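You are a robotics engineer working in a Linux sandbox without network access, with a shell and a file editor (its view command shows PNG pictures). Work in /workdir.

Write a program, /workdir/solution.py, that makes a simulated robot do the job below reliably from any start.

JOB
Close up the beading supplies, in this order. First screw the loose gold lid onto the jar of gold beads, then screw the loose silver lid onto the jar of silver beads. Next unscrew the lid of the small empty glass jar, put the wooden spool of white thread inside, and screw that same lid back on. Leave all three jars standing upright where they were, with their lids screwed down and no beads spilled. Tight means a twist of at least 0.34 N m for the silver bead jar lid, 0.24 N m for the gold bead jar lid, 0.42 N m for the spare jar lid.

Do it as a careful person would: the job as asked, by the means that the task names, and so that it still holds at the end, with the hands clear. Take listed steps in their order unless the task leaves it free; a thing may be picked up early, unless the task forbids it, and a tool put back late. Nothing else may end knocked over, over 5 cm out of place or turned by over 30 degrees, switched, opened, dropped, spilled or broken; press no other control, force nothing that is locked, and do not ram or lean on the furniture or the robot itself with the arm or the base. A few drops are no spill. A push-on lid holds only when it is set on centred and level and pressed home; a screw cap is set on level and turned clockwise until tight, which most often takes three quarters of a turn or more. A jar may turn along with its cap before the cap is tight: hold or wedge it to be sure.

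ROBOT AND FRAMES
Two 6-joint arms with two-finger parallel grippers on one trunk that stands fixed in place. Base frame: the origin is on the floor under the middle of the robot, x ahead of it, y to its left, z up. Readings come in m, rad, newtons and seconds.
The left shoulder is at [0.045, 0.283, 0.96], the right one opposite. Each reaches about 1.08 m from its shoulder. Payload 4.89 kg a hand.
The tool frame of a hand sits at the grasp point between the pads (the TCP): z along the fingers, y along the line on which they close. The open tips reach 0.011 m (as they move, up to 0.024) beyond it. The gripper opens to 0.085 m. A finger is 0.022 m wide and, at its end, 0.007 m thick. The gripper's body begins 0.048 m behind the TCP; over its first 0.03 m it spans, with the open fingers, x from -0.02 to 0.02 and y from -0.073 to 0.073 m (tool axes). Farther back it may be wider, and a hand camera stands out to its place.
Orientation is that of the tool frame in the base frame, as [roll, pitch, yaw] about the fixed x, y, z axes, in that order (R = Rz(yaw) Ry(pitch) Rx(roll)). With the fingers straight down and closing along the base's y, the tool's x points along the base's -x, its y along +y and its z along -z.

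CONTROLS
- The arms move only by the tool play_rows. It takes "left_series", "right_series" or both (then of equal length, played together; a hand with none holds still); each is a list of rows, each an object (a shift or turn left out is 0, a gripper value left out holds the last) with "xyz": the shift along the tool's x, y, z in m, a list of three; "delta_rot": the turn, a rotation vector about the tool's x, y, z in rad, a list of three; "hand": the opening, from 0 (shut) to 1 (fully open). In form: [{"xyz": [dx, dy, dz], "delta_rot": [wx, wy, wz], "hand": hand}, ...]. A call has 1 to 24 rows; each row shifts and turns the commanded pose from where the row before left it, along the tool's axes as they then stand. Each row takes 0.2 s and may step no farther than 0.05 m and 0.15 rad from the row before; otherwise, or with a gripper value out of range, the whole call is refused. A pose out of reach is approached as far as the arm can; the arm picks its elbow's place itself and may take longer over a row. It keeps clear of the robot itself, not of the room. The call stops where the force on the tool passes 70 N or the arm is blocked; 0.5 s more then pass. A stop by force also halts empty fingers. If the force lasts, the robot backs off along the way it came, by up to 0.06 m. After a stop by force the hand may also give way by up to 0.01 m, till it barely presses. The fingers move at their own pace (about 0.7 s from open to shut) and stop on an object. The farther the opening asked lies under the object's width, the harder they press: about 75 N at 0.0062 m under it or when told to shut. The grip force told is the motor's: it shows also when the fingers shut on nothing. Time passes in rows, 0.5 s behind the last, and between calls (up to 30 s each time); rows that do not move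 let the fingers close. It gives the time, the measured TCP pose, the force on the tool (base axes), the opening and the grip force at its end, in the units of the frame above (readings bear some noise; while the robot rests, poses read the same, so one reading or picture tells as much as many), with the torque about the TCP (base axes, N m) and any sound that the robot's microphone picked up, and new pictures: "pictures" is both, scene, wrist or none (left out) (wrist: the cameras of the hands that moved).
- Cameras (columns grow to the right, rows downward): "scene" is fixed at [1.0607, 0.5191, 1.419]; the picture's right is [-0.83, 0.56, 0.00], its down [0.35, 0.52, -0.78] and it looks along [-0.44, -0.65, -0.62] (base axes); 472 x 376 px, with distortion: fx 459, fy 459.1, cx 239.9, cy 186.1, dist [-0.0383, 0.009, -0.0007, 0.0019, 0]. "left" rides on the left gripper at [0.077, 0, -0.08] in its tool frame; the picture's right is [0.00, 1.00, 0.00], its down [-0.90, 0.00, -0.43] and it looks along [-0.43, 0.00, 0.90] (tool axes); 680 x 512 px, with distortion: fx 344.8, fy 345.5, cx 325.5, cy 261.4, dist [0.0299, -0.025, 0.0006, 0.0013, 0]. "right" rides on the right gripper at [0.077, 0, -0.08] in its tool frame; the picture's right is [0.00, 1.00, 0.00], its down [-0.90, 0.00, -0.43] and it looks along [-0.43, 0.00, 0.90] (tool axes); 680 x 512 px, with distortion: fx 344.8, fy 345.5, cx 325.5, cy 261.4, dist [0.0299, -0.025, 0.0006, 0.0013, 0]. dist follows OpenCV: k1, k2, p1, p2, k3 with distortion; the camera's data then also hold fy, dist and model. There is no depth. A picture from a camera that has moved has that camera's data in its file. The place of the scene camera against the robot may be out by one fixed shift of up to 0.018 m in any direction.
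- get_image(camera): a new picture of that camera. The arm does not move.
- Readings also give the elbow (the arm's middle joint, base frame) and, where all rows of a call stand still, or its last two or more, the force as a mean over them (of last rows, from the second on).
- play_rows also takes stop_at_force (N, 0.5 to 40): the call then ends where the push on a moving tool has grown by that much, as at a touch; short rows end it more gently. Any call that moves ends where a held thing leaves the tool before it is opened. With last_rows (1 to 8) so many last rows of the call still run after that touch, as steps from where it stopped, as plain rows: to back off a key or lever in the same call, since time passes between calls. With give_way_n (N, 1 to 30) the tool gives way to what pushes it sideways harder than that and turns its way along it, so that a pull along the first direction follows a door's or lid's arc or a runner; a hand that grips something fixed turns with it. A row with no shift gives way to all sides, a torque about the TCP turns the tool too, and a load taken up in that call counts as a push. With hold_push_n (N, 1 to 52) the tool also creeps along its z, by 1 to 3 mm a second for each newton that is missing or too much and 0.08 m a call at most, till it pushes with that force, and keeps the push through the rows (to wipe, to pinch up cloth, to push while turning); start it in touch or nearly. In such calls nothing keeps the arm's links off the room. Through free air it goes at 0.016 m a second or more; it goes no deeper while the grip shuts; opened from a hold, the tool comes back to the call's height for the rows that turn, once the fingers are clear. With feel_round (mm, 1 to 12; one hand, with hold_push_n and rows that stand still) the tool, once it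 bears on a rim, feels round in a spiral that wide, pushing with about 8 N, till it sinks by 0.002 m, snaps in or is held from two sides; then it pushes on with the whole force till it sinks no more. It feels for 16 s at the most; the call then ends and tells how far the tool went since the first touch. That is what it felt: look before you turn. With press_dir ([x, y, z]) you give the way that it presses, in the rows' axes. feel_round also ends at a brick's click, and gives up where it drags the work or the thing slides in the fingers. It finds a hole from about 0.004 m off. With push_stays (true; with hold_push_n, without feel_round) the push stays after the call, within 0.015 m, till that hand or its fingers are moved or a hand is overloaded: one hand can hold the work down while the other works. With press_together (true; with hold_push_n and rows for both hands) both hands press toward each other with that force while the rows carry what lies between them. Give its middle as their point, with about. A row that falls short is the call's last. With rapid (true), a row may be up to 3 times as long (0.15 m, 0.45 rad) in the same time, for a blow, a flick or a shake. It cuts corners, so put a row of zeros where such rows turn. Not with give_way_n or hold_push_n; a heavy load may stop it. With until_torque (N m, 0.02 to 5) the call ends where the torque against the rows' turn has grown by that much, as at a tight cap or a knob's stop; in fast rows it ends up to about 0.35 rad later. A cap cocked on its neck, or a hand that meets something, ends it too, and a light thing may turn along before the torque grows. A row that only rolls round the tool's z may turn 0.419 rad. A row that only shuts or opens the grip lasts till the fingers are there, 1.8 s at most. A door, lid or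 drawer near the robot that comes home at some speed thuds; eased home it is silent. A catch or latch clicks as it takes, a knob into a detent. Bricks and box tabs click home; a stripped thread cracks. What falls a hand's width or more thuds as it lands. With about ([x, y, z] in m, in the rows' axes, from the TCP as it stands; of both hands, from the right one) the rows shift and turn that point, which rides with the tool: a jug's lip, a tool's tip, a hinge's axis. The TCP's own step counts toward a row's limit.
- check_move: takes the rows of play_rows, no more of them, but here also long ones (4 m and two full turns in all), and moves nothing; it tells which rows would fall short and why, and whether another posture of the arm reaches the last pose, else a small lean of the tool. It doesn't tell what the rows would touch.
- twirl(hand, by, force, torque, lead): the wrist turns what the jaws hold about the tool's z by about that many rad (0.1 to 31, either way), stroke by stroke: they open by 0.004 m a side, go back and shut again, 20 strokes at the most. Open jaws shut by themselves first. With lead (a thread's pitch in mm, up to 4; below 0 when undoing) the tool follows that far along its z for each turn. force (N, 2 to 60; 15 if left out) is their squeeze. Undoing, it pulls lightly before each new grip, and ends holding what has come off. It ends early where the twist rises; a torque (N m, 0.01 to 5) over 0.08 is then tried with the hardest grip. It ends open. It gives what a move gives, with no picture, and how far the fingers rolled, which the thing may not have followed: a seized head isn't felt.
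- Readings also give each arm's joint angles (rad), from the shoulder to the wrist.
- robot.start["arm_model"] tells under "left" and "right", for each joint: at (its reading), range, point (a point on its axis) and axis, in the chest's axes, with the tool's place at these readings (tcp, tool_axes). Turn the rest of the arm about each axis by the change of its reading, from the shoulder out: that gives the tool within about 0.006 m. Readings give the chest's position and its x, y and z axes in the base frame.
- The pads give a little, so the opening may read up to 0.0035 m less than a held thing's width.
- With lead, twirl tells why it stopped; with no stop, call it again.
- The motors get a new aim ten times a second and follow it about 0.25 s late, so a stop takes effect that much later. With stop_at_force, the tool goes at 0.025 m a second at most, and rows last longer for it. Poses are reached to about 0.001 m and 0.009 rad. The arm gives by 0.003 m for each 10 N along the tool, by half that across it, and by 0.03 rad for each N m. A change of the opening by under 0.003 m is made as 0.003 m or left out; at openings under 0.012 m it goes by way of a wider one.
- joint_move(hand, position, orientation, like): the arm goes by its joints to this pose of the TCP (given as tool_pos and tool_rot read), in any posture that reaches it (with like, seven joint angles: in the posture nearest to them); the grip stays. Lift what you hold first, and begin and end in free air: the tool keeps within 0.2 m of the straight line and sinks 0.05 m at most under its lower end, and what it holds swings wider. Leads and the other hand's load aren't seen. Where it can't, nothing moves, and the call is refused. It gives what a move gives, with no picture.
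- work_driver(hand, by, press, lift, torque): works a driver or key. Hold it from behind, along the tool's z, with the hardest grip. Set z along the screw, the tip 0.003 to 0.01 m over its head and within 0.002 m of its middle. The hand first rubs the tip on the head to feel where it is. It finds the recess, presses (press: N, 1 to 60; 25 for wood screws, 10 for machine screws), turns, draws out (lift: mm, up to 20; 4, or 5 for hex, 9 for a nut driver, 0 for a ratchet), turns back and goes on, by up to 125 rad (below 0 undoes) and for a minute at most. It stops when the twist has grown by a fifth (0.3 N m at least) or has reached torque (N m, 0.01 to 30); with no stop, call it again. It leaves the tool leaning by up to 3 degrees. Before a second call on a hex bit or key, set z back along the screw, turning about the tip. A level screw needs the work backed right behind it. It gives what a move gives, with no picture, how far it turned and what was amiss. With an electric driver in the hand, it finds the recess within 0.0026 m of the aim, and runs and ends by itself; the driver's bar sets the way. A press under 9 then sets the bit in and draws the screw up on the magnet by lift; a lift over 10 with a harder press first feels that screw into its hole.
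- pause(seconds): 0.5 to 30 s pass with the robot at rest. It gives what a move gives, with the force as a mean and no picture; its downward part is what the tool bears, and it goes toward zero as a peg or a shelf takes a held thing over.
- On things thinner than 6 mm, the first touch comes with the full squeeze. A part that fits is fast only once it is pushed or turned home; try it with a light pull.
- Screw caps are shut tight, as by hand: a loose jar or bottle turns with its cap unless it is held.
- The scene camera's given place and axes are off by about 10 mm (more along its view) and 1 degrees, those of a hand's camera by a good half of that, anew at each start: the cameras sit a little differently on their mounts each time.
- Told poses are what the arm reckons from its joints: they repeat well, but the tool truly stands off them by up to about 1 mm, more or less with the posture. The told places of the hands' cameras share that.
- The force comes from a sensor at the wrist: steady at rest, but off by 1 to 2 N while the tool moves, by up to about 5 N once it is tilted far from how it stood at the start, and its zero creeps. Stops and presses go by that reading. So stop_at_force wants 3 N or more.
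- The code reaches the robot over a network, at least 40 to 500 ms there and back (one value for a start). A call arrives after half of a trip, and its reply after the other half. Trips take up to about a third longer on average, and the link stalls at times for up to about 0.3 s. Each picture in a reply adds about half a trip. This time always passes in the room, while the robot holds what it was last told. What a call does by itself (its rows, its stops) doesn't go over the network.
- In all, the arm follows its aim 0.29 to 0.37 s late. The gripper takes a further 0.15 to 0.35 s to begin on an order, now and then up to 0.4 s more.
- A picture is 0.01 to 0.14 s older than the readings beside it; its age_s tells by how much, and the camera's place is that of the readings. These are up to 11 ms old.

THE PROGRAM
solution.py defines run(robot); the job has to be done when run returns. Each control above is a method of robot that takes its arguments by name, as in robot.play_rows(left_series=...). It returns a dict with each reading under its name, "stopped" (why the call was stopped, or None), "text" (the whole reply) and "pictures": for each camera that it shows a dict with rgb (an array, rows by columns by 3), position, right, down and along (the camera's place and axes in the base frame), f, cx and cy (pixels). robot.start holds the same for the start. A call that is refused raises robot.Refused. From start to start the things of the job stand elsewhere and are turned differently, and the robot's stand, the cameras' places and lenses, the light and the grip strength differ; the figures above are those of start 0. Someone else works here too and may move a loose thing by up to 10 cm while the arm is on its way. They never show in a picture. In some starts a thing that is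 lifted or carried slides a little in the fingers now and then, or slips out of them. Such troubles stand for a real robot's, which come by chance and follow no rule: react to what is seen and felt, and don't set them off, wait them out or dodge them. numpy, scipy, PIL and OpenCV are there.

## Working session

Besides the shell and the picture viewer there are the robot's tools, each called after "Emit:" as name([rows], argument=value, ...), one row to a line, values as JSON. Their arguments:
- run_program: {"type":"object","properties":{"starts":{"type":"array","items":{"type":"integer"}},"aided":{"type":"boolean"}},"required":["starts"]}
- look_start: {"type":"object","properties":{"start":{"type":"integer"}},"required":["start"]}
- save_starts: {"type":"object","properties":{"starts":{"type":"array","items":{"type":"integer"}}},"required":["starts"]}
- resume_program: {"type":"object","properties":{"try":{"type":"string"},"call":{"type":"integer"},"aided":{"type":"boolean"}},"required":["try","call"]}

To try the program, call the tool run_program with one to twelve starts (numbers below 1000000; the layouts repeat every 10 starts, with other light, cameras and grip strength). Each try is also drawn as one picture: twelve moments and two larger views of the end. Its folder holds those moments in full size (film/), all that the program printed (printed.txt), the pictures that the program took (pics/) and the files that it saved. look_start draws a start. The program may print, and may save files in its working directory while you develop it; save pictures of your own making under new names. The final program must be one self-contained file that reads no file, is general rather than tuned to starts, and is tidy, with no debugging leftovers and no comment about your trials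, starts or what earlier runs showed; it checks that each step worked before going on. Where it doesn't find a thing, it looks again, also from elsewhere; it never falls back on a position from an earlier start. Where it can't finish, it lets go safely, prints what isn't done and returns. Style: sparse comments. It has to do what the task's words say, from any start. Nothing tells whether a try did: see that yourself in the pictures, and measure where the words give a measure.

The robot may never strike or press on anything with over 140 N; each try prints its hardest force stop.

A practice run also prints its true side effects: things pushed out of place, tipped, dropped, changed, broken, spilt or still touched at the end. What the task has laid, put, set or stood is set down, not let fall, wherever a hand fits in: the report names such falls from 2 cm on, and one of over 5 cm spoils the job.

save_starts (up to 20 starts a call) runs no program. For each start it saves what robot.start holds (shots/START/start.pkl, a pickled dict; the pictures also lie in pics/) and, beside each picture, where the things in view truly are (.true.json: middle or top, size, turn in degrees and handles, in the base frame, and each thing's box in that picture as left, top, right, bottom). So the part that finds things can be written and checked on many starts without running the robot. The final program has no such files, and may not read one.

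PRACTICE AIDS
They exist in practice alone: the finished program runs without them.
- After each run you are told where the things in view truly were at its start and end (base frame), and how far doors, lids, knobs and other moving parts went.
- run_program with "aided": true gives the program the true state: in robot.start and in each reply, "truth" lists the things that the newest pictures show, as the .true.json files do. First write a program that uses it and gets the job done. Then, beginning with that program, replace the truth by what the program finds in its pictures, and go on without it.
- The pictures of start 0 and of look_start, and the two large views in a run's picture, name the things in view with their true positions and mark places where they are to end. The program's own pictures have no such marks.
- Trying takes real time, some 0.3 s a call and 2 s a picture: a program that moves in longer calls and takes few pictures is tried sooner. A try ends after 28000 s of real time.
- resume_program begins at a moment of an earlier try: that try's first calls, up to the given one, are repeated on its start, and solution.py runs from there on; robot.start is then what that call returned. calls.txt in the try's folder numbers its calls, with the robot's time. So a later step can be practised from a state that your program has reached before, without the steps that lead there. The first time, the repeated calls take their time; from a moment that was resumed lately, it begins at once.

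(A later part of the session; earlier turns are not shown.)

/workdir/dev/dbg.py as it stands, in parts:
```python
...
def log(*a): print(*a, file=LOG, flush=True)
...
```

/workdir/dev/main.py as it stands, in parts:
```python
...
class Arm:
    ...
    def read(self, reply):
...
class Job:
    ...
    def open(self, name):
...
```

```bash
cd /workdir/dev && cat src/e_job.py; cat dbg.py
```

```text
# The job

SURVEY_YS = (0.56, 0.4, 0.24, 0.08)
# Yaw, shift in the tool's x and y, and height of the views that a camera's mount is worked out from.
MOUNT_VIEWS = ((-1.2, -0.05, -0.1, 0.22), (-1.7, 0, 0, 0.15), (0, 0, 0, 0.15), (1.7, 0, 0, 0.15),
               (1.2, -0.05, 0.1, 0.22), (0, 0.05, 0, 0.25))
TWIST_FACTOR = 1.7
LEAST_TURN = 2.5
PITCH = 0.0006


class Job:
    def __init__(self, robot):
        self.robot = robot
        self.arms = {hand: Arm(robot, hand) for hand in SIDE}
        self.jars = {"gold": Thing("jar of gold beads", OPEN_JAR, "gold", beads=True),
                     "silver": Thing("jar of silver beads", OPEN_JAR, "silver", beads=True),
                     "spare": Thing("spare jar", CAPPED_JAR, "gold")}
        self.lids = {"gold": Thing("gold lid", LID, "gold"), "silver": Thing("silver lid", LID, "silver"),
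                     "spare": Thing("spare jar's lid", LID, "gold")}
        self.spool = Thing("spool", SPOOL, "wood")
        self.desk = Desk([*self.jars.values(), self.spool, self.lids["gold"], self.lids["silver"],
                          Thing("glue stick", GLUE_STICK, "purple")])
        self.calibrated = set()
        self.views = []

    # Looking

    def survey(self):
        """Finds all things afresh; looks from a second row of places if one is missing."""
        self.views = []
        for x, z, yaw in ((0.735, 0.28, 0.0), (0.79, 0.24, 0.45)):
            for hand, arm in self.arms.items():
                for y in SURVEY_YS:
                    self.travel(arm, Pose(np.array([x, y * SIDE[hand], self.desk.height + z]), -yaw * SIDE[hand]),
                                OPENING)
                    self.views.append(arm.look())
                self.rest(arm)
            self.locate()
            if all(thing.xy is not None for thing in self.desk.things):
                return
        for jar, lid in zip(self.jars.values(), self.lids.values()):
            if lid.astray and lid.xy is None and lid in self.desk.things and self.find(jar, [CAPPED_JAR], jar.xy):
                self.desk.things.remove(lid)

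    def find(self, thing, shapes, near=None):
        """Gives the thing the likeliest place and shape that the survey shows. Returns whether there is one."""
        tolerance = 0.008 if len(self.calibrated) == 2 else 0.025
        options = [(found, shape) for shape in shapes
                   for found in agreed_sightings(self.views, replace(thing, shape=shape), self.desk, tolerance, near)
                   if all(apart(found.point, other.xy) > 0.03 for other in self.desk.standing(thing))]
        if options:
            found, thing.shape = max(options, key=lambda each: each[0].score)
            thing.xy, thing.axis = found.point[:2], found.axis
        return bool(options)

    def locate(self):
        for thing in self.desk.standing():
            if thing.astray or not self.find(thing, [thing.shape], thing.xy):
                thing.xy = None
        for thing in self.desk.things:
            if thing.xy is None:
                thing.watched = True
                may_lie = thing is self.spool and self.calibrated
                self.find(thing, [SPOOL, LYING_SPOOL] if may_lie else [thing.shape])

    def sight(self, arm, thing):
        """Measures the thing's place from close by, and checks that nothing near it has been moved."""
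        view, desk = arm.look(), self.desk
        xy = measure(view, thing, thing.xy, 0.007, desk)
        if xy is None:
            raise Trouble(f"the {thing.name} is not where it was")
        thing.xy = xy
        for other in desk.standing(thing):
            if other.watched and apart(other.xy, xy) < 0.25:
                found = sightings(view, other, other.xy, 0.11, desk)
                elsewhere = [each.score for each in found if not desk.at_place(each.point)]
                if (max(elsewhere, default=0) > (0.52 if other.shape is OPEN_JAR else 0.75)
                        and all(apart(each.point, other.xy) > 0.02 for each in found)):
                    other.watched = False
                    raise Trouble(f"the {other.name} seems to have been moved")

    def get_bearings(self):
        """Finds the things, feels the table's height and works out how the cameras sit."""
        desk = self.desk
        if not self.views:
            self.survey()
        self.require(*self.jars.values())
        if not desk.spots:
            desk.mark_out(self.views)
        if not self.calibrated:
            spots = desk.free_spots(self.lids["spare"], self.jars["spare"].xy, space=0.05)
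            if spots and (z := self.probe(spots[0], 0.02, -0.02)) is not None:
                desk.height = z
        for arm in self.arms.values():
            if arm.hand not in self.calibrated:
                self.calibrate(arm)
        self.locate()

    def calibrate(self, arm):
        desk = self.desk
        things = [thing for thing in desk.standing() if thing.shape is not GLUE_STICK]
        targets = sorted(things, key=lambda thing: sum(apart(thing.xy, other.xy) for other in things))
        for nearer, target in product((0.0, 0.03, 0.06), targets):
            azimuth = arm_azimuth(arm.hand, at(target.xy, 0))
            poses = [Pose(at(target.xy, desk.height + z), azimuth + yaw) for yaw, _, _, z in MOUNT_VIEWS]
            poses = [pose.shifted(pose.axes @ [x, y, 0] - nearer * heading(azimuth))
                     for pose, (_, x, y, _) in zip(poses, MOUNT_VIEWS)]
            if all(posture(arm.hand, pose) for pose in poses):
                break
        else:
            raise Trouble(f"there is nothing in the {arm.hand} arm's reach")
        views = []
        for pose in poses:
            self.travel(arm, pose)
            views.append(arm.look())
        self.rest(arm)
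        earlier = [view for view in self.views if view.hand == arm.hand]
        mount, agreeing = fit_mount(views + earlier, things, desk, arm.mount)
        if max(sum((view, thing) in agreeing for view in views) for thing in things) < 5:
            raise Trouble(f"the {arm.hand} camera's pictures disagree")
        arm.mount = mount
        self.calibrated.add(arm.hand)

    def probe(self, xy, high, low):
        """The height at which the shut fingers feel something at xy, between two heights over the table."""
        desk = self.desk
        tip = Pose(at(xy, desk.height + finger_length(0.0)))
        room, hand, pose = max(((desk.room(hand, [pose, desk.above(pose)], 0.0, *desk.at_place(xy)), hand, pose)
                                for hand in SIDE for pose in (tip._replace(yaw=yaw) for yaw in YAWS)),
                               key=lambda each: min(each[0], 0.03) - 0.001 * abs(each[2].yaw))
        if room < MARGIN:
            return None
        arm = self.arms[hand]
        self.travel(arm, pose, 0.0)
        arm.creep(pose.shifted(high * UP))
        felt = arm.touch(pose.point[2] + low)
        z = arm.pose.point[2] - finger_length(0.0)
        self.rest(arm)
        return z if felt else None

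    @staticmethod
    def require(*things):
        for thing in things:
            if thing.xy is None:
                raise Trouble(f"the {thing.name} was not found")

    # Handling

    def travel(self, arm, goal, opening=None):
        """Rises clear of everything and goes to the goal, or to above it if it is low."""
        start, over = self.desk.above(arm.pose, arm.load), self.desk.above(goal, arm.load)
        if arm.pose.point[2] < start.point[2] - 0.004:
            arm.move(start, step=0.025)
        arm.move(goal if goal.point[2] > over.point[2] else over, opening=opening)

    def rest(self, arm, sideways=False):
        pose, arm.origin = rest_pose(arm.hand, arm.pose.sideways), None
        if np.linalg.norm(arm.pose.point - pose.point) > 0.005:
            self.travel(arm, pose)
        if arm.pose.sideways != sideways:
            arm.swing(rest_pose(arm.hand, sideways))

    def take(self, arm, thing, grasp, squeeze=0.006):
        """Looks twice on the way down and closes on the thing. Returns the pose in which it was taken."""
        standoff, planned = self.desk.standoff(thing, grasp), thing.xy
        self.travel(arm, standoff, open_width(thing))
        self.sight(arm, thing)
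        arm.creep(standoff.shifted(at(thing.xy - planned, 0)))
        self.sight(arm, thing)
        standoff, grasp = (pose.shifted(at(thing.xy - planned, 0)) for pose in (standoff, grasp))
        if grasp.tilt:
            arm.creep(standoff.at_height(grasp.point[2]))
        arm.creep(grasp)
        arm.close_on(thing, squeeze)
        arm.load, arm.origin = thing, grasp
        return grasp

    def set_down(self, arm, pose):
        arm.creep(pose.shifted(min(0.012, arm.pose.point[2] - pose.point[2]) * UP))
        if not arm.touch(pose.point[2] - 0.006):
            raise Trouble(f"there is no table under the {arm.load.name}")
        arm.release()

    def carry(self, thing, goal, plan):
        arm = self.arms[plan.hand]
        grasp = self.take(arm, thing, plan.pick)
        if thing in self.jars.values() and thing.home is None:
            thing.home = thing.xy
        arm.move(grasp.shifted(plan.lift * UP), step=0.01)
        arm.move(plan.put.shifted(plan.lift * UP), step=0.015)
        self.set_down(arm, plan.put)
        thing.xy = goal
        self.rest(arm)

    def bring(self, thing, suits, turn=0.0):
        """Takes a thing to the nearest free spot that suits."""
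        for xy in self.desk.free_spots(thing, thing.xy):
            if suits(xy) and (plan := self.desk.carry(thing, xy, turn)):
                return self.carry(thing, xy, plan)
        raise Trouble(f"there is no way to bring the {thing.name} within reach")

    def turn_over(self, thing):
        if not self.desk.righting(thing, thing.xy, thing.axis):
            axis, turn = (None, 0.0) if thing.axis is None else (math.pi / 2, math.pi / 2 - thing.axis)
            self.bring(thing, lambda xy: self.desk.righting(thing, xy, axis), turn)
            thing.axis = axis
        hand, turns = self.desk.righting(thing, thing.xy, thing.axis)
        arm = self.arms[hand]
        shift = self.take(arm, thing, turns[0][0]).point - turns[0][0].point
        for pick, put in turns:
            if not arm.load:
                arm.move(pick.shifted(shift))
                arm.close_on(thing)
                arm.load, arm.origin = thing, arm.pose
            arm.move(pick.shifted(shift + 0.028 * UP), step=0.01)
            arm.move(put.shifted(shift + 0.028 * UP))
            self.set_down(arm, put.shifted(shift))
        self.rest(arm)

    def right_lid(self, lid):
        """Feels whether a lid that fell lies hollow side up, and turns it over if so."""
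        for _ in range(4):
            self.require(lid)
            top = self.probe(lid.xy, LID.height + 0.008, -0.004)
            if top is None:
                self.bring(lid, lambda xy: self.desk.room_for(np.array([[*xy, self.desk.height, 0.08]]), lid) > 0)
            elif top > self.desk.height + 0.6 * LID.height:
                lid.shape, lid.astray = LID, False
                return
            else:
                lid.shape = UPTURNED_LID
                self.turn_over(lid)
                self.survey()
        raise Trouble(f"the {lid.name} does not lie the right way up")

    def put_back(self, jar):
        if jar.home is None:
            return
        self.require(jar)
        if apart(jar.xy, jar.home) > 0.008:
            for xy in [jar.home] + [jar.home + r * spoke[:2] for r in (0.01, 0.02) for spoke in SPOKES[::15]]:
                foot = np.array([[*xy, self.desk.height, jar.shape.radius]])
                if self.desk.room_for(foot, jar) > MARGIN and (plan := self.desk.carry(jar, xy)):
                    self.carry(jar, xy, plan)
                    break
            else:
                raise Trouble(f"there is no way to put the {jar.name} back")
        jar.home = None

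    def withdraw(self):
        """Takes both hands to rest by the way they came, the upper one first. What is in the air is put back."""
        for arm in sorted(self.arms.values(), key=lambda arm: arm.pose.sideways):
            if arm.pose.sideways and arm.squeezed_to:
                arm.release()
                arm.move(arm.pose.shifted(-0.03 * at(arm.axes[:, 2], 0)), step=0.01)
            elif arm.origin:
                if not arm.load:
                    arm.release()
                if apart(arm.pose.point, arm.origin.point) > 0.02:
                    self.travel(arm, arm.origin)
                if arm.load:
                    arm.touch(arm.origin.point[2] - 0.006)
            arm.release()
            self.rest(arm)

    # Lids

    def stage(self, jar, lid, lid_is_on):
        """A station at the jar and a grasp for its lid on the table; shifts the jar or the lid if need be."""
        desk = self.desk

        def plan(xy, lid_places):
            stations = desk.stations(jar, xy, lid)
            for lid_xy, station in product(lid_places, stations):
                if grasp := desk.lid_grasp(station, jar, xy, lid, lid_xy):
                    return station, grasp, lid_xy
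            return None

        if not desk.stations(jar, jar.xy, lid):
            options = []
            for xy in desk.free_spots(jar, jar.xy):
                cost = apart(xy, jar.xy)
                if options and cost > min(each[0] for each in options):
                    break
                if len(desk.stations(jar, xy, lid)) > 2 and (carry := desk.carry(jar, xy)):
                    cost += 3 * carry.lift + (0 if lid_is_on or plan(xy, [lid.xy]) else 0.08)
                    options.append((cost, xy, carry))
            if not options:
                raise Trouble(f"there is no place to work on the {jar.name}")
            self.carry(jar, *min(options, key=lambda each: each[0])[1:])
        if lid_is_on:
            found = plan(jar.xy, desk.free_spots(lid, jar.xy, space=0.045))
        else:
            if not plan(jar.xy, [lid.xy]):
                self.bring(lid, lambda xy: apart(xy, jar.xy) > 0.11 and plan(jar.xy, [xy]))
            found = plan(jar.xy, [lid.xy])
        if not found:
            raise Trouble(f"there is no room round the {jar.name}")
        return found

    def hold(self, jar, station, by_way_of):
        """One hand holds the jar; the other comes over it and measures where it then stands."""
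        holder, top = self.arms[OTHER[station.top]], self.arms[station.top]
        self.rest(holder, sideways=True)
        self.take(holder, jar, station.hold, squeeze=0.02)
        over = self.desk.lid_pose(jar.xy, station.first_yaw)
        self.travel(top, by_way_of, open_width(self.lids["gold"]))
        top.origin = by_way_of
        self.travel(top, over)
        top.creep(over.shifted(0.03 * UP))
        self.sight(top, jar)
        return top

    def regrip(self, arm, jar, yaw, raised=0.0):
        """Takes the lid on the jar anew. Returns what the twist reads with the fingers open."""
        arm.release(by=0.01)
        arm.creep(self.desk.lid_pose(jar.xy, yaw).shifted(raised * UP))
        zero = arm.torque[2]
        arm.close_on(jar, 0.02, LID)
        return zero

    @staticmethod
    def stroke(arm, jar, last_yaw):
        """Turns the lid clockwise under a light push. Returns whether it began to bind."""
        start = arm.pose.yaw
        count = max(1, math.ceil((start - last_yaw) / 0.08))
        binds = arm.play([{"delta_rot": [0, 0, (start - last_yaw) / count]}] * count, may_stop=True,
                         hold_push_n=6, until_torque=0.14)
        jar.turned += start - arm.pose.yaw
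        return binds

    @staticmethod
    def is_fast(arm):
        """Whether the lid in the fingers holds against a light pull."""
        start = arm.pose
        fast = arm.move(start.shifted(0.013 * UP), step=0.002, stop_at_force=9, may_stop=True)
        if fast:
            arm.move(start)
        return fast

    def start_thread(self, arm, jar, lid, station, offset):
        """Sets the lid over the neck and turns it until it holds."""
        seat = self.desk.lid_pose(jar.xy, station.first_yaw).shifted(0.0025 * UP)
        seat = seat.shifted(-offset * seat.axes[:, 0])
        for _ in range(3):
            self.travel(arm, seat)
            arm.creep(seat.shifted(0.02 * UP))
            if not arm.touch(seat.point[2] - 0.005):
                raise Trouble(f"the {lid.name} did not meet its jar")
            if arm.pose.point[2] > seat.point[2] + 0.0045:
                arm.play([{}] * 6, may_stop=True, hold_push_n=10, feel_round=4)
            jar.turned = 0.0
            self.stroke(arm, jar, station.last_yaw)
            if self.is_fast(arm):
                arm.load, jar.shape = None, CAPPED_JAR
                return self.desk.things.remove(lid)
        raise Trouble(f"the {lid.name} does not catch the thread")

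    def tighten(self, arm, jar, station, twist):
        for _ in range(18):
            zero = self.regrip(arm, jar, station.first_yaw)
            if self.stroke(arm, jar, station.last_yaw):
                while arm.torque[2] - zero < twist and arm.pose.yaw > station.last_yaw + 0.04:
                    arm.play([{"delta_rot": [0, 0, 0.04]}, {}, {}])
                if arm.torque[2] - zero >= twist:
                    return
        raise Trouble(f"the lid of the {jar.name} does not get tight")

    def close(self, name):
        jar, lid = self.jars[name], self.lids[name]
        if lid.astray:
            self.open(name)
        if lid.astray:
            self.right_lid(lid)
        lid_is_on = jar.shape is CAPPED_JAR
        self.require(jar, jar if lid_is_on else lid)
        station, grasp, _ = self.stage(jar, lid, lid_is_on)
        top = self.hold(jar, station, grasp)
        if not lid_is_on:
            self.take(top, lid, grasp)
            offset = at(lid.xy - top.pose.point[:2], 0) @ top.axes[:, 0]
            self.start_thread(top, jar, lid, station, offset)
        self.tighten(top, jar, station, TWIST_FACTOR * TIGHT[name])
        if jar.turned < LEAST_TURN:
            lid.astray = True
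            raise Trouble(f"the {lid.name} binds too early")
        self.withdraw()

    def open(self, name):
        jar, lid = self.jars[name], self.lids[name]
        if jar.shape is OPEN_JAR:
            return
        self.require(jar)
        station, parking, xy = self.stage(jar, lid, True)
        top = self.hold(jar, station, parking)
        sweep = station.first_yaw - station.last_yaw
        count = math.ceil(sweep / 0.07)
        for strokes in range(1, 18):
            self.regrip(top, jar, station.last_yaw, min(0.0025, PITCH * sweep * (strokes - 1)))
            top.play([{"delta_rot": [0, 0, -sweep / count], "xyz": [0, 0, -PITCH * sweep / count]}] * count)
            if strokes * sweep > 4.0 and not self.is_fast(top):
                break
        else:
            raise Trouble(f"the {lid.name} does not come off")
        top.load, jar.shape = lid, OPEN_JAR
        lid.xy, lid.shape, lid.astray = xy, LID, False
        self.desk.things.append(lid)
        self.travel(top, parking)
        self.set_down(top, parking)
        self.withdraw()

    # The spool

    def holds_spool(self, jar):
        hand, pose = self.desk.peering(jar)
        arm = self.arms[hand]
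        self.travel(arm, pose, OPENING)
        view = arm.look()
        self.rest(arm)
        ground = view.typical(annulus(at(jar.xy, self.desk.height), 0.045, 0.1))
        inside, _ = view.sample(annulus(at(jar.xy, self.desk.height + SPOOL.height), 0.004, 0.018))
        return tinted(inside - ground, "wood").mean() > 0.05

    def lower_spool(self, jar, spool):
        def plan(xy):
            for hand in SIDE:
                grasp = self.desk.top_grasp(hand, spool, xy)
                if grasp and (drop := self.desk.drop_pose(hand, jar, grasp.yaw)):
                    return self.arms[hand], grasp, drop
            return None

        if not plan(spool.xy):
            self.bring(spool, plan)
        arm, grasp, drop = plan(spool.xy)
        self.take(arm, spool, grasp)
        self.travel(arm, drop)
        self.sight(arm, jar)
        drop = drop._replace(point=at(jar.xy, drop.point[2]))
        arm.move(drop.at_height(arm.pose.point[2]))
        arm.creep(drop)
        arm.release()
        spool.astray = True
        self.rest(arm)

    def stow_spool(self):
        jar, spool = self.jars["spare"], self.spool
        self.require(jar)
        if not (spool.astray and self.holds_spool(jar)):
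            self.require(spool)
            if spool.shape is LYING_SPOOL:
                self.turn_over(spool)
                spool.shape, spool.axis, spool.astray = SPOOL, None, True
            self.lower_spool(jar, spool)
            if not self.holds_spool(jar):
                raise Trouble("the spool is not in the jar")
        self.desk.things.remove(spool)

    def recover(self):
        for _ in range(3):
            with suppress(Trouble, self.robot.Refused):
                self.withdraw()
                self.survey()
                return True
        return False

    def attempt(self, step):
        for _ in range(6):
            try:
                step()
                return True
            except (Trouble, self.robot.Refused) as trouble:
                print(f"Looking again: {trouble}.")
            if not self.recover():
                break
        return False


def run(robot):
    job = Job(robot)
    jars = job.jars
    steps = {"find the supplies": job.get_bearings,
             "screw the gold lid on": partial(job.close, "gold"),
             "stand the jar of gold beads where it was": partial(job.put_back, jars["gold"]),
             "screw the silver lid on": partial(job.close, "silver"),
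             "stand the jar of silver beads where it was": partial(job.put_back, jars["silver"]),
             "unscrew the spare jar": partial(job.open, "spare"),
             "put the spool in": job.stow_spool,
             "screw the spare jar's lid back on": partial(job.close, "spare"),
             "stand the spare jar where it was": partial(job.put_back, jars["spare"])}
    for index, step in enumerate(steps.values()):
        if not job.attempt(step):
            print("Not done: " + "; ".join(list(steps)[index:]) + ".")
            return
    print("All three jars are closed.")


# ---- dev only ----
import pickle, time, resource; T0 = time.time()
np.set_printoptions(precision=4, suppress=True, linewidth=200)
LOG = open('log.txt', 'w'); SHOTS = []; TRUTH = {}; NOW = {'t': 0, 'n': 0}
def log(*a): print(*a, file=LOG, flush=True)
def T(*names):
    return {n: (np.round(TRUTH[n]['centre'], 4).tolist(), TRUTH[n].get('yaw'), TRUTH[n].get('tilt')) for n in TRUTH if any(k in n for k in names)}
class Spy:
    def __init__(s, robot): s.r = robot; s.start = robot.start; s.Refused = robot.Refused
    def __getattr__(s, name):
        f = getattr(s.r, name)
        def call(**kw):
            NOW['n'] += 1
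            try: rep = f(**kw)
            except s.Refused as e: log('   REFUSED', name, e); raise
            t = rep.get('truth')
            if t:
                for x in (t.get('things', t) if isinstance(t, dict) else t): TRUTH[x['name']] = x
            if name == 'get_image':
                p = dict(rep['pictures'][kw['camera']]); p.update(cam=kw['camera'], truth=dict(TRUTH), n=NOW['n'], tag=NOW.get('in'))
                p['rgb'] = cv2.imencode('.png', np.asarray(p['rgb']))[1]; SHOTS.append(p); log(f"   #{NOW['n']} image {len(SHOTS)-1} {kw['camera']}")
            else:
                h = kw.get('hand') or ('left' if 'left_series' in kw else 'right'); NOW['t'] = rep['time_s']
                opt = {k: v for k, v in kw.items() if k in ('stop_at_force', 'hold_push_n', 'feel_round', 'until_torque')}
                R = Rotation.from_euler('xyz', rep[h + '_tool_rot']).as_matrix()
                extra = [l for l in rep['text'].split('\n') if not l.startswith(('left_', 'right_', 'chest', 'time_s', 'right joints', 'left joints', 'taken'))]
                log(f"   #{NOW['n']} {rep['time_s']:.0f}s/{time.time()-T0:.0f} {h[0]} {name[:4]}{len(kw.get(h + '_series', []))} {list(opt.values())} p={np.array(rep[h+'_tool_pos'])} yaw={math.atan2(-R[0,1],R[1,1]):.2f} F={rep[h+'_force']} Mz={rep[h+'_ft_torque'][2]} w={rep[h+'_grip_width']}", (rep['stopped'] or '')[:90].replace('the force on the tool changed by as much as was asked', 'FORCE').split('; the comm')[0], extra if opt.get('feel_round') or 'heard' in rep['text'] or 'sound' in rep['text'] else '')
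            return rep
        return call
def _wrap(name):
    f = getattr(Job, name)
    def g(self, *a, **k):
        log(f'>{name}', [getattr(x, 'name', getattr(x, 'hand', x if isinstance(x, str) else '')) for x in a]); NOW['in'] = name + ':' + ','.join(x.name for x in a if isinstance(x, Thing))
        try: r = f(self, *a, **k)
        except Trouble as e: log(f'!{name}', e); raise
        if name == 'locate': log('  ', {t.name: None if t.xy is None else np.round(t.xy, 4).tolist() for t in self.desk.things}, self.desk.height)
        if name == 'sight': log('  ', a[1].xy, [(n, v) for n, v in T('jar', 'spool').items() if apart(v[0], a[1].xy) < 0.02])
        if name == 'calibrate': log('  ', a[0].mount)
        if name == 'stage': log('  ', r[0].top, r[0].hold, r[0].first_yaw, r[0].last_yaw, r[1])
        if name == 'holds_spool': log('   holds', r)
        if name == 'tighten': log('   turned', a[1].turned)
        return r
    setattr(Job, name, g)
for _n in ('survey', 'locate', 'sight', 'calibrate', 'probe', 'take', 'set_down', 'carry', 'withdraw', 'stage', 'hold', 'let_go', 'start_thread', 'tighten', 'close', 'open', 'stow_spool', 'holds_spool', 'put_back', 'right_lid', 'turn_over', 'bring'):
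    if hasattr(Job, _n): _wrap(_n)
_run = run
def run(robot):
    try: (globals().get('experiment') or _run)(Spy(robot))
    finally:
        pickle.dump(SHOTS, open('shots.pkl', 'wb')); log('calls', NOW['n'], 'time', NOW['t'], 'real', time.time() - T0, 'cpu', time.process_time(), 'rss', resource.getrusage(0).ru_maxrss)
```

```bash
cd /workdir/dev && cat st.py; python3 st.py 011 | cut -c1-260 | head -120
```

```text
import sys,glob,re
# one line per start_thread: touch z, feel z, stroke z / sweep, pull z, next stroke's z
for d in sorted(glob.glob('/workdir/runs/'+sys.argv[1]+'*')):
    L=open(d+'/log.txt').read().split('\n'); on=False
    for i,l in enumerate(L):
        if l.startswith('>start_thread'): on=True; out=[d[-2:],l.split("'")[5][:6],l.split("'")[1][0]]; y0=0
        elif on and l.startswith(('>tighten','!start')): on=False; print(*out,l[:40] if l[0]=='!' else '')
        elif on:
            m=re.search(r'\[([\d., ]*)\] p=\[\s*(\S+)\s+(\S+)\s+([\d.]+)\s*\] yaw=(\S+)',l)
            if not m: continue
            o,z,y=m.group(1),float(m.group(4))*1000,float(m.group(5))
            if o=='3.5': out.append(f'| touch {z:.1f}'+('' if 'FORCE' in l else ' NONE')); y0=y
            if o=='10, 4': out.append(f'feel {z:.1f}')
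            if o=='6, 0.14': out.append(f'stroke {(y0-y)%6.283:.2f} {z:.1f}')
            if o=='9': out.append('FAST' if 'FORCE' in l else 'loose')
51 gold l r | touch 857.2 feel 847.9 stroke 1.40 847.1 FAST 
51 silver r | touch 857.0 feel 848.7 stroke 1.05 848.1 FAST 
51 s lid" l | touch 849.1 stroke 1.39 848.1 FAST 
52 gold l r | touch 849.6 stroke 1.39 848.8 FAST 
52 silver r | touch 850.2 stroke 1.40 849.3 FAST 
52 s lid" l | touch 850.7 stroke 0.68 849.7 FAST 
53 gold l r | touch 858.1 feel 850.7 stroke 1.01 850.5 loose | touch 850.8 stroke 1.02 850.7 loose | touch 850.8 stroke 1.02 850.6 loose !start_thread the gold lid does not catc
53 gold l r | touch 849.3 stroke 0.92 848.6 FAST 
53 silver r | touch 849.3 stroke 1.39 848.5 FAST 
53 s lid" l | touch 849.2 stroke 1.20 848.1 FAST 
54 gold l l | touch 848.5 stroke 1.40 847.6 FAST 
54 silver r | touch 857.3 feel 849.0 stroke 1.40 848.0 FAST 
54 s lid" l | touch 849.2 stroke 1.31 848.3 FAST 
55 gold l r | touch 848.5 stroke 1.40 847.6 FAST 
55 silver r | touch 857.1 feel 848.5 stroke 0.88 848.0 FAST 
55 s lid" l | touch 848.8 stroke 1.21 847.7 FAST 
56 gold l r | touch 857.7 feel 849.3 stroke 1.26 848.7 FAST 
56 silver r | touch 858.2 feel 849.6 stroke 1.40 848.7 FAST 
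56 s lid" r | touch 849.1 stroke 0.99 848.5 FAST 
57 gold l r | touch 856.9 feel 848.8 stroke 1.21 848.2 FAST 
57 silver r | touch 848.6 stroke 1.40 847.9 FAST 
57 s lid" l | touch 857.4 feel 848.6 stroke 1.26 847.8 FAST 
58 gold l r | touch 843.4 NONE !start_thread the gold lid did not meet 
58 gold l r | touch 848.9 stroke 1.16 848.5 FAST 
58 silver r | touch 857.1 feel 848.7 stroke 1.39 847.6 FAST 
58 s lid" l | touch 849.3 stroke 1.38 848.6 FAST 
59 gold l l | touch 849.8 stroke 1.39 849.1 FAST 
59 silver r | touch 859.0 feel 851.6 stroke 1.40 851.6 loose | touch 851.5 stroke 1.40 851.3 loose | touch 851.3 stroke 1.40 851.2 loose !start_thread the silver lid does not ca
59 silver r | touch 858.3 feel 850.0 stroke 1.40 848.9 FAST 
59 s lid" l | touch 850.0 stroke 1.40 849.1 FAST 
60 gold l l | touch 857.2 feel 848.9 stroke 1.40 847.8 FAST 
60 silver r | touch 857.1 feel 848.6 stroke 1.40 847.8 FAST 
60 s lid" l | touch 857.1 feel 848.8 stroke 1.41 847.9 FAST 
```

```bash
cd /workdir/dev && cat > t10.py <<'E'
import sys,glob,re,numpy as np
np.set_printoptions(precision=1,suppress=True)
for d in sorted(glob.glob('/workdir/runs/'+sys.argv[1]+'*')):
    L=open(d+'/log.txt').read().split('\n'); on=False; jar=None
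    for i,l in enumerate(L):
        if l.startswith('>sight') and 'jar' in l and 'lid' not in l:
            for k in L[i+1:i+4]:
                m=re.match(r'\s+\[\s*(\S+)\s+([-\d.]+)\s*\] (.*)',k)
                if m: jar=np.array([float(m.group(1)),float(m.group(2))]); tr=eval(m.group(3)); tr=np.array(tr[0][1][0][:2]) if tr else jar*np.nan
        if l.startswith('>start_thread'): on=True; out=[d[-2:],l.split("'")[5][:6],l.split("'")[1][0],'seen-true',(jar-tr)*1e3]
        elif on and l.startswith(('>tighten','!start')): on=False; print(*out)
        elif on:
            m=re.search(r'#\d+ (\d+)s.*\[([\d., ]*)\] p=\[\s*(\S+)\s+(\S+)\s+([\d.]+)\s*\] yaw=(\S+) F=(\[.*?\])',l)
            if not m: continue
            t=int(m.group(1)); o=m.group(2); p=np.array([float(m.group(3)),float(m.group(4))]); F=eval(m.group(7))
            if o=='3.5': out+=['| touch',(p-jar)*1e3,'yaw',m.group(6)]; t0=t
            if o=='10, 4': out+=[f'feel {t-t0}s',(p-jar)*1e3,F[:2]]
            if o=='6, 0.14': out+=['stroke',(p-jar)*1e3,F[:2]]
E
python3 t10.py 011 | cut -c1-220
```

```text
51 gold l r seen-true [1.  0.4] | touch [0.8 0.3] yaw 3.04 feel 4s [-0.2  0. ] [0.3, -1.3] stroke [-0.4 -0.5] [-1.6, -1.8]
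51 silver r seen-true [-1.4 -3.7] | touch [0.4 0. ] yaw 3.10 feel 8s [1.1 3.8] [1.0, -0.1] stroke [1.4 3.8] [-0.9, -0.8]
51 s lid" l seen-true [ 0.3 -0.1] | touch [-0.3  0.4] yaw -1.65 stroke [0.2 0. ] [0.3, 0.1]
52 gold l r seen-true [-1.  -0.2] | touch [-0.1  0. ] yaw -3.04 stroke [0.3 0. ] [-0.9, -0.3]
52 silver r seen-true [-0.1 -0.1] | touch [ 0.2 -0.1] yaw 2.84 stroke [ 0.1 -0.5] [-1.3, 0.2]
52 s lid" l seen-true [ 0.2 -1.1] | touch [0.2 0.5] yaw -2.53 stroke [ 0.6 -0.2] [-2.5, 0.6]
53 gold l r seen-true [-0.1 -0.2] | touch [0.4 0.1] yaw -3.03 feel 6s [-0.1  0. ] [0.1, -0.7] stroke [0.3 0.7] [-0.3, 0.7] | touch [-0.2 -0.1] yaw -3.02 stroke [0.1 0.6] [0.5, 1.7] | touch [ 0.  -0.3] yaw -3.02 stroke [0
53 gold l r seen-true [ 0.1 -1.1] | touch [-0.4  0. ] yaw -3.02 stroke [0.1 0.6] [-0.1, -0.4]
53 silver r seen-true [-1.2 -0.3] | touch [ 0.  -0.2] yaw -2.94 stroke [0.8 0.7] [0.6, 1.3]
53 s lid" l seen-true [-0.8  0.7] | touch [ 0.5 -0.5] yaw -1.74 stroke [0.4 0. ] [-1.0, 0.5]
54 gold l l seen-true [-0.9  0.2] | touch [0.5 0.2] yaw -1.34 stroke [ 1.3 -0.1] [1.0, 0.0]
54 silver r seen-true [-0.2  1. ] | touch [ 0.3 -0.1] yaw 3.14 feel 2s [-0.2 -0.4] [0.5, -0.7] stroke [0.5 0.5] [1.1, 0.1]
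54 s lid" l seen-true [-0.4 -0.5] | touch [0.2 1.4] yaw -1.74 stroke [0.7 0.6] [3.0, -1.7]
55 gold l r seen-true [-0.2  0.2] | touch [ 0.  -0.4] yaw -2.94 stroke [ 0.2 -0.2] [-1.2, -1.3]
55 silver r seen-true [-0.1  0.9] | touch [-0.3  0.4] yaw 2.93 feel 4s [-1.4 -0.2] [-0.9, -0.8] stroke [-0.8  0.5] [0.5, 2.2]
55 s lid" l seen-true [-0.7  1.2] | touch [ 0.5 -0.8] yaw -1.74 stroke [ 0.1 -0.4] [-1.8, 0.6]
56 gold l r seen-true [-0.4 -0.5] | touch [-0.5 -0.7] yaw 3.01 feel 18s [0.8 1.8] [-0.7, -2.4] stroke [0.3 1.9] [-1.4, -2.9]
56 silver r seen-true [ 0.5 -0.4] | touch [ 0.7 -0.3] yaw 2.84 feel 5s [0.6 0.7] [-1.9, -0.2] stroke [0.9 0.7] [-2.2, -0.6]
56 s lid" r seen-true [ 0.  -0.5] | touch [0.9 0.6] yaw -2.95 stroke [ 0.8 -0.1] [-3.1, -1.9]
57 gold l r seen-true [0.6 0.2] | touch [-0.8  0.6] yaw -3.12 feel 18s [1.7 3. ] [-8.5, -8.9] stroke [2.3 3.9] [-5.3, -6.5]
57 silver r seen-true [-0.5 -0.1] | touch [ 0.5 -0.1] yaw -2.94 stroke [0.7 0.4] [0.4, -2.3]
57 s lid" l seen-true [0.2 0.7] | touch [ 0.2 -0.1] yaw -1.74 feel 4s [-0.5  1. ] [-1.0, 0.2] stroke [0.5 0.6] [0.4, -1.2]
58 gold l r seen-true [-0.1  0.1] | touch [0. 0.] yaw -2.88
58 gold l r seen-true [ 0.1 -0.4] | touch [0.4 0.4] yaw -2.88 stroke [ 0.2 -0.5] [-1.1, -0.6]
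58 silver r seen-true [-1.  -0.6] | touch [ 0.5 -0.8] yaw -3.04 feel 4s [0.7 0.4] [-0.2, -0.4] stroke [0.5 0.7] [0.0, -0.5]
58 s lid" l seen-true [-0.3 -1.2] | touch [-0.2  0.4] yaw -1.65 stroke [-0.4  0.4] [-1.2, 0.3]
59 gold l l seen-true [-0.7 -1. ] | touch [-0.6 -0.9] yaw -2.04 stroke [-0.4  0.2] [-4.2, 3.8]
59 silver r seen-true [ 0.3 -0.8] | touch [0.7 0.3] yaw 2.65 feel 4s [ 0.2 -0.2] [-1.1, 0.2] stroke [ 0.9 -0.1] [-1.5, 0.5] | touch [0.1 0.5] yaw 2.64 stroke [0.5 0.1] [-0.8, -0.4] | touch [0.1 0.2] yaw 2.64 stroke [0.4 
59 silver r seen-true [ 0.1 -0.4] | touch [ 0.4 -0.2] yaw 2.64 feel 5s [-0.7 -0.2] [-0.6, 0.3] stroke [0.1 0.4] [2.0, 1.2]
59 s lid" l seen-true [ 0.6 -1.6] | touch [ 0.3 -0.4] yaw -1.44 stroke [-0.5  0.4] [-3.5, 1.9]
60 gold l l seen-true [ 1.1 -1.6] | touch [-0.2  0.3] yaw -2.04 feel 18s [-4.1  0.1] [7.8, 2.8] stroke [-4.6  0.2] [7.2, 4.2]
60 silver r seen-true [-0.7 -0.2] | touch [ 0.1 -0.1] yaw 2.94 feel 18s [-3.9 -2.8] [7.0, 2.2] stroke [-4.1 -2.1] [8.7, 4.1]
60 s lid" l seen-true [ 1.1 -1.2] | touch [-0.4  0. ] yaw -1.53 feel 4s [-0.8  0.7] [-1.0, -1.0] stroke [-0.4  0.4] [-1.0, -0.5]
```

```bash
cd /workdir/runs/011_start60 && awk '/>start_thread/{n++} n==2' log.txt | head -60 | cut -c1-330; sed -n '/>start_thread/,/>withdraw/p' log.txt | head -40 | cut -c1-200
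```

```text
>start_thread ['right', 'jar of silver beads', 'silver lid', '', '']
   #140 318s/621 r play5 [] p=[ 0.7486 -0.2826  0.8944] yaw=2.80 F=[-0.3, -0.6, 0.1] Mz=-0.03 w=0.0451  
   #141 320s/626 r play5 [] p=[ 0.8764 -0.182   0.8948] yaw=2.94 F=[-0.5, 0.0, 0.3] Mz=0.01 w=0.0451  
   #142 322s/630 r play3 [7] p=[ 0.8767 -0.1816  0.8685] yaw=2.94 F=[-0.3, -0.9, 0.8] Mz=-0.02 w=0.0451  
   #143 324s/635 r play13 [3.5] p=[ 0.8764 -0.1813  0.8571] yaw=2.94 F=[0.5, -0.9, 1.5] Mz=0.0 w=0.0451 stopped in row 9 (right hand): FORCE; the  
   #144 342s/683 r play6 [10, 4] p=[ 0.8724 -0.184   0.8486] yaw=2.95 F=[7.0, 2.2, 9.1] Mz=0.01 w=0.0451  ['the right tool went since the first touch: [-0.0041, -0.003, 0.0001]']
   #145 346s/694 r play18 [6, 0.14] p=[ 0.8722 -0.1833  0.8478] yaw=1.54 F=[8.7, 4.1, 7.7] Mz=0.05 w=0.0451  
   #146 348s/697 r play7 [9] p=[ 0.8722 -0.1835  0.8479] yaw=1.54 F=[0.2, 1.3, 0.2] Mz=-0.01 w=0.0451 stopped in row 4 (right hand): FORCE; the  
   #147 349s/699 r play1 [] p=[ 0.8724 -0.1834  0.8478] yaw=1.54 F=[0.0, 0.3, 1.0] Mz=0.0 w=0.0451  
>tighten ['right', 'jar of silver beads', '', '']
   #148 350s/701 r play1 [] p=[ 0.8723 -0.1834  0.8478] yaw=1.54 F=[-0.7, -0.2, 1.1] Mz=-0.01 w=0.0552  
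   #149 353s/707 r play11 [7] p=[ 0.8767 -0.1812  0.8456] yaw=2.94 F=[0.0, -0.3, 0.6] Mz=0.01 w=0.0552  
   #150 354s/710 r play1 [] p=[ 0.8765 -0.183   0.8466] yaw=2.94 F=[0.3, -4.3, 2.4] Mz=0.01 w=0.0449  
   #151 360s/725 r play18 [6, 0.14] p=[ 0.8754 -0.1838  0.8456] yaw=1.54 F=[-4.9, -6.7, 4.4] Mz=0.03 w=0.0449  
   #152 362s/728 r play1 [] p=[ 0.8751 -0.1853  0.8455] yaw=1.54 F=[-0.1, -0.3, 0.2] Mz=0.0 w=0.0547  
   #153 365s/734 r play11 [7] p=[ 0.877  -0.1778  0.8431] yaw=2.94 F=[-2.7, -4.0, 1.0] Mz=-0.04 w=0.0547  
   #154 366s/736 r play1 [7] p=[ 0.8767 -0.1805  0.846 ] yaw=2.94 F=[0.2, -0.2, 0.6] Mz=-0.01 w=0.0547  
   #155 367s/739 r play1 [] p=[ 0.8769 -0.1826  0.8472] yaw=2.94 F=[-0.3, -4.9, 2.8] Mz=0.0 w=0.0451  
   #156 373s/755 r play18 [6, 0.14] p=[ 0.8756 -0.1835  0.8465] yaw=1.55 F=[-3.7, -7.9, 5.7] Mz=0.06 w=0.0451  
   #157 376s/761 r play1 [] p=[ 0.875  -0.1852  0.8464] yaw=1.54 F=[0.3, 0.4, 0.4] Mz=0.0 w=0.0547  
   #158 379s/767 r play11 [7] p=[ 0.8775 -0.1773  0.8434] yaw=2.94 F=[-3.4, -4.7, 0.3] Mz=-0.04 w=0.0552  
   #159 380s/769 r play1 [7] p=[ 0.877  -0.1802  0.8463] yaw=2.94 F=[0.1, -0.5, 0.3] Mz=-0.01 w=0.0547  
   #160 381s/772 r play1 [] p=[ 0.8773 -0.1826  0.8479] yaw=2.94 F=[0.6, -4.9, 2.3] Mz=0.02 w=0.0449  
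   #161 387s/790 r play18 [6, 0.14] p=[ 0.8759 -0.1836  0.8468] yaw=1.55 F=[-5.1, -9.1, 5.5] Mz=0.07 w=0.0449  
   #162 389s/795 r play1 [] p=[ 0.8752 -0.1855  0.8468] yaw=1.55 F=[0.1, 0.3, 0.4] Mz=0.0 w=0.0557  
   #163 392s/801 r play11 [7] p=[ 0.8774 -0.1772  0.8435] yaw=2.94 F=[-2.9, -4.0, 1.9] Mz=-0.04 w=0.0559  
   #164 393s/803 r play1 [7] p=[ 0.8766 -0.18    0.846 ] yaw=2.95 F=[-0.4, -0.4, 0.0] Mz=0.0 w=0.0557  
   #165 395s/807 r play1 [] p=[ 0.8772 -0.1821  0.8477] yaw=2.95 F=[-0.3, -6.0, 3.0] Mz=0.02 w=0.0449  
   #166 400s/822 r play18 [6, 0.14] p=[ 0.8756 -0.1833  0.8466] yaw=1.54 F=[-6.1, -9.0, 7.2] Mz=0.03 w=0.0451  
   #167 402s/827 r play1 [] p=[ 0.8751 -0.1851  0.8464] yaw=1.54 F=[1.3, -0.4, 0.8] Mz=-0.01 w=0.0557  
   #168 405s/834 r play11 [7] p=[ 0.877  -0.1772  0.8436] yaw=2.94 F=[-1.7, -3.2, 0.6] Mz=-0.07 w=0.0559  
   #169 406s/836 r play1 [7] p=[ 0.8776 -0.1796  0.8463] yaw=2.94 F=[0.6, -1.7, 0.1] Mz=-0.03 w=0.0557  
   #170 407s/839 r play1 [] p=[ 0.8775 -0.1823  0.8481] yaw=2.94 F=[-0.2, -6.2, 3.9] Mz=0.01 w=0.0451  
   #171 412s/853 r play18 [6, 0.14] p=[ 0.8765 -0.1838  0.8474] yaw=1.81 F=[0.4, -1.4, 1.3] Mz=-0.13 w=0.0451 stopped in row 16 (right hand): the torque grew by the amount asked 
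   #172 414s/856 r play3 [] p=[ 0.8762 -0.1837  0.8473] yaw=1.78 F=[-1.0, -0.1, 0.5] Mz=0.16 w=0.0451  
   #173 415s/859 r play3 [] p=[ 0.8761 -0.1837  0.8473] yaw=1.74 F=[-0.6, -1.2, 0.1] Mz=0.21 w=0.0451  
   #174 416s/862 r play3 [] p=[ 0.8763 -0.1833  0.8473] yaw=1.70 F=[-1.1, -1.4, 0.0] Mz=0.27 w=0.0451  
   #175 418s/865 r play3 [] p=[ 0.876  -0.1835  0.8472] yaw=1.67 F=[-1.6, -1.2, 1.9] Mz=0.33 w=0.0451  
   #176 419s/868 r play3 [] p=[ 0.876  -0.1837  0.8474] yaw=1.63 F=[-2.3, -0.5, -0.3] Mz=0.4 w=0.0451  
   #177 420s/871 r play3 [] p=[ 0.8757 -0.1836  0.8474] yaw=1.59 F=[-2.6, 0.4, 1.6] Mz=0.44 w=0.0451  
   #178 422s/874 r play3 [] p=[ 0.8758 -0.1833  0.8474] yaw=1.55 F=[-3.6, -1.7, -0.2] Mz=0.49 w=0.0451  
   #179 423s/876 r play1 [] p=[ 0.8771 -0.1834  0.8471] yaw=1.53 F=[0.1, 0.0, 1.0] Mz=-0.01 w=0.0547  
   #180 426s/882 r play11 [7] p=[ 0.8756 -0.1814  0.8462] yaw=2.94 F=[0.9, 0.2, 0.1] Mz=-0.01 w=0.0547  
   #181 427s/886 r play1 [] p=[ 0.8755 -0.1806  0.8468] yaw=2.94 F=[0.9, 3.1, 1.7] Mz=-0.01 w=0.0451  
   #182 428s/889 r play18 [6, 0.14] p=[ 0.8756 -0.181   0.8468] yaw=2.92 F=[1.0, 0.3, 0.8] Mz=-0.5 w=0.0451 stopped in row 2 (right hand): the torque grew by the amount asked 
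   #183 429s/892 r play3 [] p=[ 0.8755 -0.1807  0.8468] yaw=2.90 F=[0.4, -0.1, 1.0] Mz=-0.03 w=0.0451  
   #184 431s/895 r play3 [] p=[ 0.875  -0.1806  0.8467] yaw=2.87 F=[-0.3, -0.1, 0.3] Mz=0.56 w=0.0451  
   #185 432s/898 r play3 [] p=[ 0.8748 -0.1808  0.8469] yaw=2.84 F=[0.2, 0.0, 0.1] Mz=0.61 w=0.0451  
   turned 8.152958072096572
>withdraw []
   #186 433s/901 r play1 [] p=[ 0.8757 -0.1802  0.8467] yaw=2.82 F=[0.6, -0.6, 0.4] Mz=0.0 w=0.0607  
   #187 435s/903 r play2 [] p=[ 0.8753 -0.1803  0.8913] yaw=2.82 F=[-0.2, 0.0, 0.0] Mz=-0.01 w=0.0607  
   #188 436s/906 r play5 [] p=[ 0.7483 -0.2819  0.8911] yaw=2.80 F=[1.1, -0.9, 0.0] Mz=-0.01 w=0.0607  
   #189 441s/917 r play21 [] p=[ 0.5599 -0.5196  1.0515] yaw=-0.00 F=[-0.2, 0.9, 0.4] Mz=-0.01 w=0.0607  
   #190 442s/919 l play1 [] p=[ 0.869  -0.1729  0.794 ] yaw=2.23 F=[1.0, 1.1, 0.5] Mz=-0.24 w=0.0696  
   #191 444s/921 l play3 [] p=[ 0.8512 -0.1501  0.7935] yaw=2.24 F=[0.9, 1.0, 0.3] Mz=-0.23 w=0.0696  
   #192 446s/923 l play5 [] p=[ 0.8507 -0.15    0.8988] yaw=2.24 F=[0.4, 0.5, 0.1] Mz=-0.14 w=0.0696  
   #193 450s/928 l play16 [] p=[0.642  0.4206 1.05  ] yaw=2.64 F=[0.6, -0.1, 0.3] Mz=-0.1 w=0.0696  
   #194 454s/932 l join0 [] p=[0.5609 0.5202 1.0497] yaw=0.01 F=[-0.8, -1.2, 0.3] Mz=0.0 w=0.0696  
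>put_back ['jar of silver beads']
>start_thread ['left', 'jar of gold beads', 'gold lid', '', '']
   #69 161s/344 l play5 [] p=[ 0.7511 -0.0832  0.8943] yaw=-2.00 F=[0.2, -0.2, -0.2] Mz=-0.03 w=0.0449  
   #70 163s/350 l play3 [] p=[ 0.7076 -0.159   0.8956] yaw=-2.04 F=[-0.1, -0.1, -0.1] Mz=-0.02 w=0.0449  
   #71 165s/356 l play3 [7] p=[ 0.7069 -0.1594  0.8681] yaw=-2.04 F=[-0.4, -0.5, 0.2] Mz=0.01 w=0.0449  
   #72 167s/364 l play13 [3.5] p=[ 0.7069 -0.1593  0.8572] yaw=-2.04 F=[0.1, -0.1, 0.7] Mz=0.01 w=0.0449 stopped in row 9 (left hand): FORCE; the c 
   #73 185s/421 l play6 [10, 4] p=[ 0.703  -0.1595  0.8489] yaw=-2.04 F=[7.8, 2.8, 7.9] Mz=-0.04 w=0.0449  ['the left tool went since the first touch: [-0.0038, -0.0002, 0.0001]']
   #74 191s/441 l play18 [6, 0.14] p=[ 0.7025 -0.1594  0.8478] yaw=2.84 F=[7.2, 4.2, 4.9] Mz=0.04 w=0.0449  
   #75 193s/445 l play7 [9] p=[ 0.7024 -0.1593  0.8485] yaw=2.84 F=[0.0, 0.2, -0.7] Mz=0.0 w=0.0449 stopped in row 6 (left hand): FORCE; the c 
   #76 194s/448 l play1 [] p=[ 0.7027 -0.1591  0.8479] yaw=2.84 F=[0.4, -0.3, 1.8] Mz=-0.01 w=0.0449  
>tighten ['left', 'jar of gold beads', '', '']
   #77 195s/451 l play1 [] p=[ 0.7026 -0.1592  0.8477] yaw=2.84 F=[-0.4, -0.7, -0.2] Mz=0.01 w=0.0547  
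   #78 198s/455 l play11 [7] p=[ 0.7062 -0.16    0.8454] yaw=-2.04 F=[-0.7, -0.6, 0.0] Mz=0.01 w=0.0547  
   #79 200s/457 l play1 [] p=[ 0.7053 -0.1594  0.846 ] yaw=-2.04 F=[-4.2, 1.5, 2.0] Mz=-0.01 w=0.0451  
   #80 204s/467 l play18 [6, 0.14] p=[ 0.706  -0.1602  0.8448] yaw=2.84 F=[-4.4, 0.4, 6.4] Mz=0.05 w=0.0451  
   #81 206s/470 l play1 [] p=[ 0.7053 -0.1598  0.845 ] yaw=2.84 F=[0.3, -0.8, 0.3] Mz=0.0 w=0.0547  
   #82 209s/476 l play11 [7] p=[ 0.7084 -0.1598  0.8433] yaw=-2.04 F=[-0.9, 0.1, 0.1] Mz=-0.02 w=0.0547  
   #83 210s/477 l play1 [7] p=[ 0.7074 -0.159   0.8462] yaw=-2.04 F=[-0.6, -0.5, -0.1] Mz=0.01 w=0.0547  
   #84 212s/480 l play1 [] p=[ 0.7063 -0.1586  0.8465] yaw=-2.04 F=[-4.8, 2.5, 1.8] Mz=-0.03 w=0.0451  
   #85 216s/487 l play18 [6, 0.14] p=[ 0.7068 -0.1597  0.8454] yaw=2.84 F=[-2.6, -1.8, 5.5] Mz=0.05 w=0.0451  
   #86 218s/490 l play1 [] p=[ 0.7057 -0.1595  0.8456] yaw=2.84 F=[0.1, -0.6, 0.2] Mz=-0.01 w=0.0547  
   #87 221s/494 l play11 [7] p=[ 0.7085 -0.1594  0.843 ] yaw=-2.04 F=[-0.3, -0.2, -0.1] Mz=0.0 w=0.0547  
   #88 222s/495 l play1 [7] p=[ 0.7072 -0.1595  0.8452] yaw=-2.05 F=[0.0, -0.8, 0.1] Mz=0.0 w=0.0547  
   #89 224s/497 l play1 [] p=[ 0.7058 -0.159   0.8459] yaw=-2.04 F=[-5.1, 2.8, 2.2] Mz=-0.01 w=0.0456  
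   #90 225s/499 l play18 [6, 0.14] p=[ 0.706  -0.1589  0.8458] yaw=-2.18 F=[0.2, -0.3, 0.7] Mz=-0.18 w=0.0456 stopped in row 4 (left hand): the torque grew by the amount asked 
   #91 226s/501 l play3 [] p=[ 0.7061 -0.1591  0.8458] yaw=-2.21 F=[0.4, -1.1, 0.4] Mz=0.2 w=0.0456  
   #92 227s/503 l play3 [] p=[ 0.7061 -0.1591  0.8458] yaw=-2.25 F=[0.2, -1.0, 0.3] Mz=0.23 w=0.0456  
   #93 229s/505 l play3 [] p=[ 0.7062 -0.1592  0.8457] yaw=-2.29 F=[0.3, -0.4, 0.4] Mz=0.27 w=0.0456  
   #94 230s/508 l play3 [] p=[ 0.7062 -0.1592  0.8457] yaw=-2.32 F=[0.2, -0.7, 0.3] Mz=0.31 w=0.0456  
   #95 231s/510 l play3 [] p=[ 0.7063 -0.1593  0.8457] yaw=-2.37 F=[0.2, -1.1, 0.0] Mz=0.34 w=0.0456  
   #96 233s/512 l play3 [] p=[ 0.7063 -0.1594  0.8457] yaw=-2.40 F=[-0.4, -0.9, -0.2] Mz=0.37 w=0.0456  
   #97 234s/514 l play3 [] p=[ 0.7064 -0.1595  0.8454] yaw=-2.44 F=[-0.2, -0.5, 0.0] Mz=0.42 w=0.0456  
   turned 4.340940850500404
>withdraw []
>start_thread ['right', 'jar of silver beads', 'silver lid', '', '']
   #140 318s/621 r play5 [] p=[ 0.7486 -0.2826  0.8944] yaw=2.80 F=[-0.3, -0.6, 0.1] Mz=-0.03 w=0.0451  
   #141 320s/626 r play5 [] p=[ 0.8764 -0.182   0.8948] yaw=2.94 F=[-0.5, 0.0, 0.3] Mz=0.01 w=0.0451  
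   #142 322s/630 r play3 [7] p=[ 0.8767 -0.1816  0.8685] yaw=2.94 F=[-0.3, -0.9, 0.8] Mz=-0.02 w=0.0451  
   #143 324s/635 r play13 [3.5] p=[ 0.8764 -0.1813  0.8571] yaw=2.94 F=[0.5, -0.9, 1.5] Mz=0.0 w=0.0451 stopped in row 9 (right hand): FORCE; the  
   #144 342s/683 r play6 [10, 4] p=[ 0.8724 -0.184   0.8486] yaw=2.95 F=[7.0, 2.2, 9.1] Mz=0.01 w=0.0451  ['the right tool went since the first touch: [-0.0041, -0.003, 0.0001]']
   #145 346s/694 r play18 [6, 0.14] p=[ 0.8722 -0.1833  0.8478] yaw=1.54 F=[8.7, 4.1, 7.7] Mz=0.05 w=0.0451  
```

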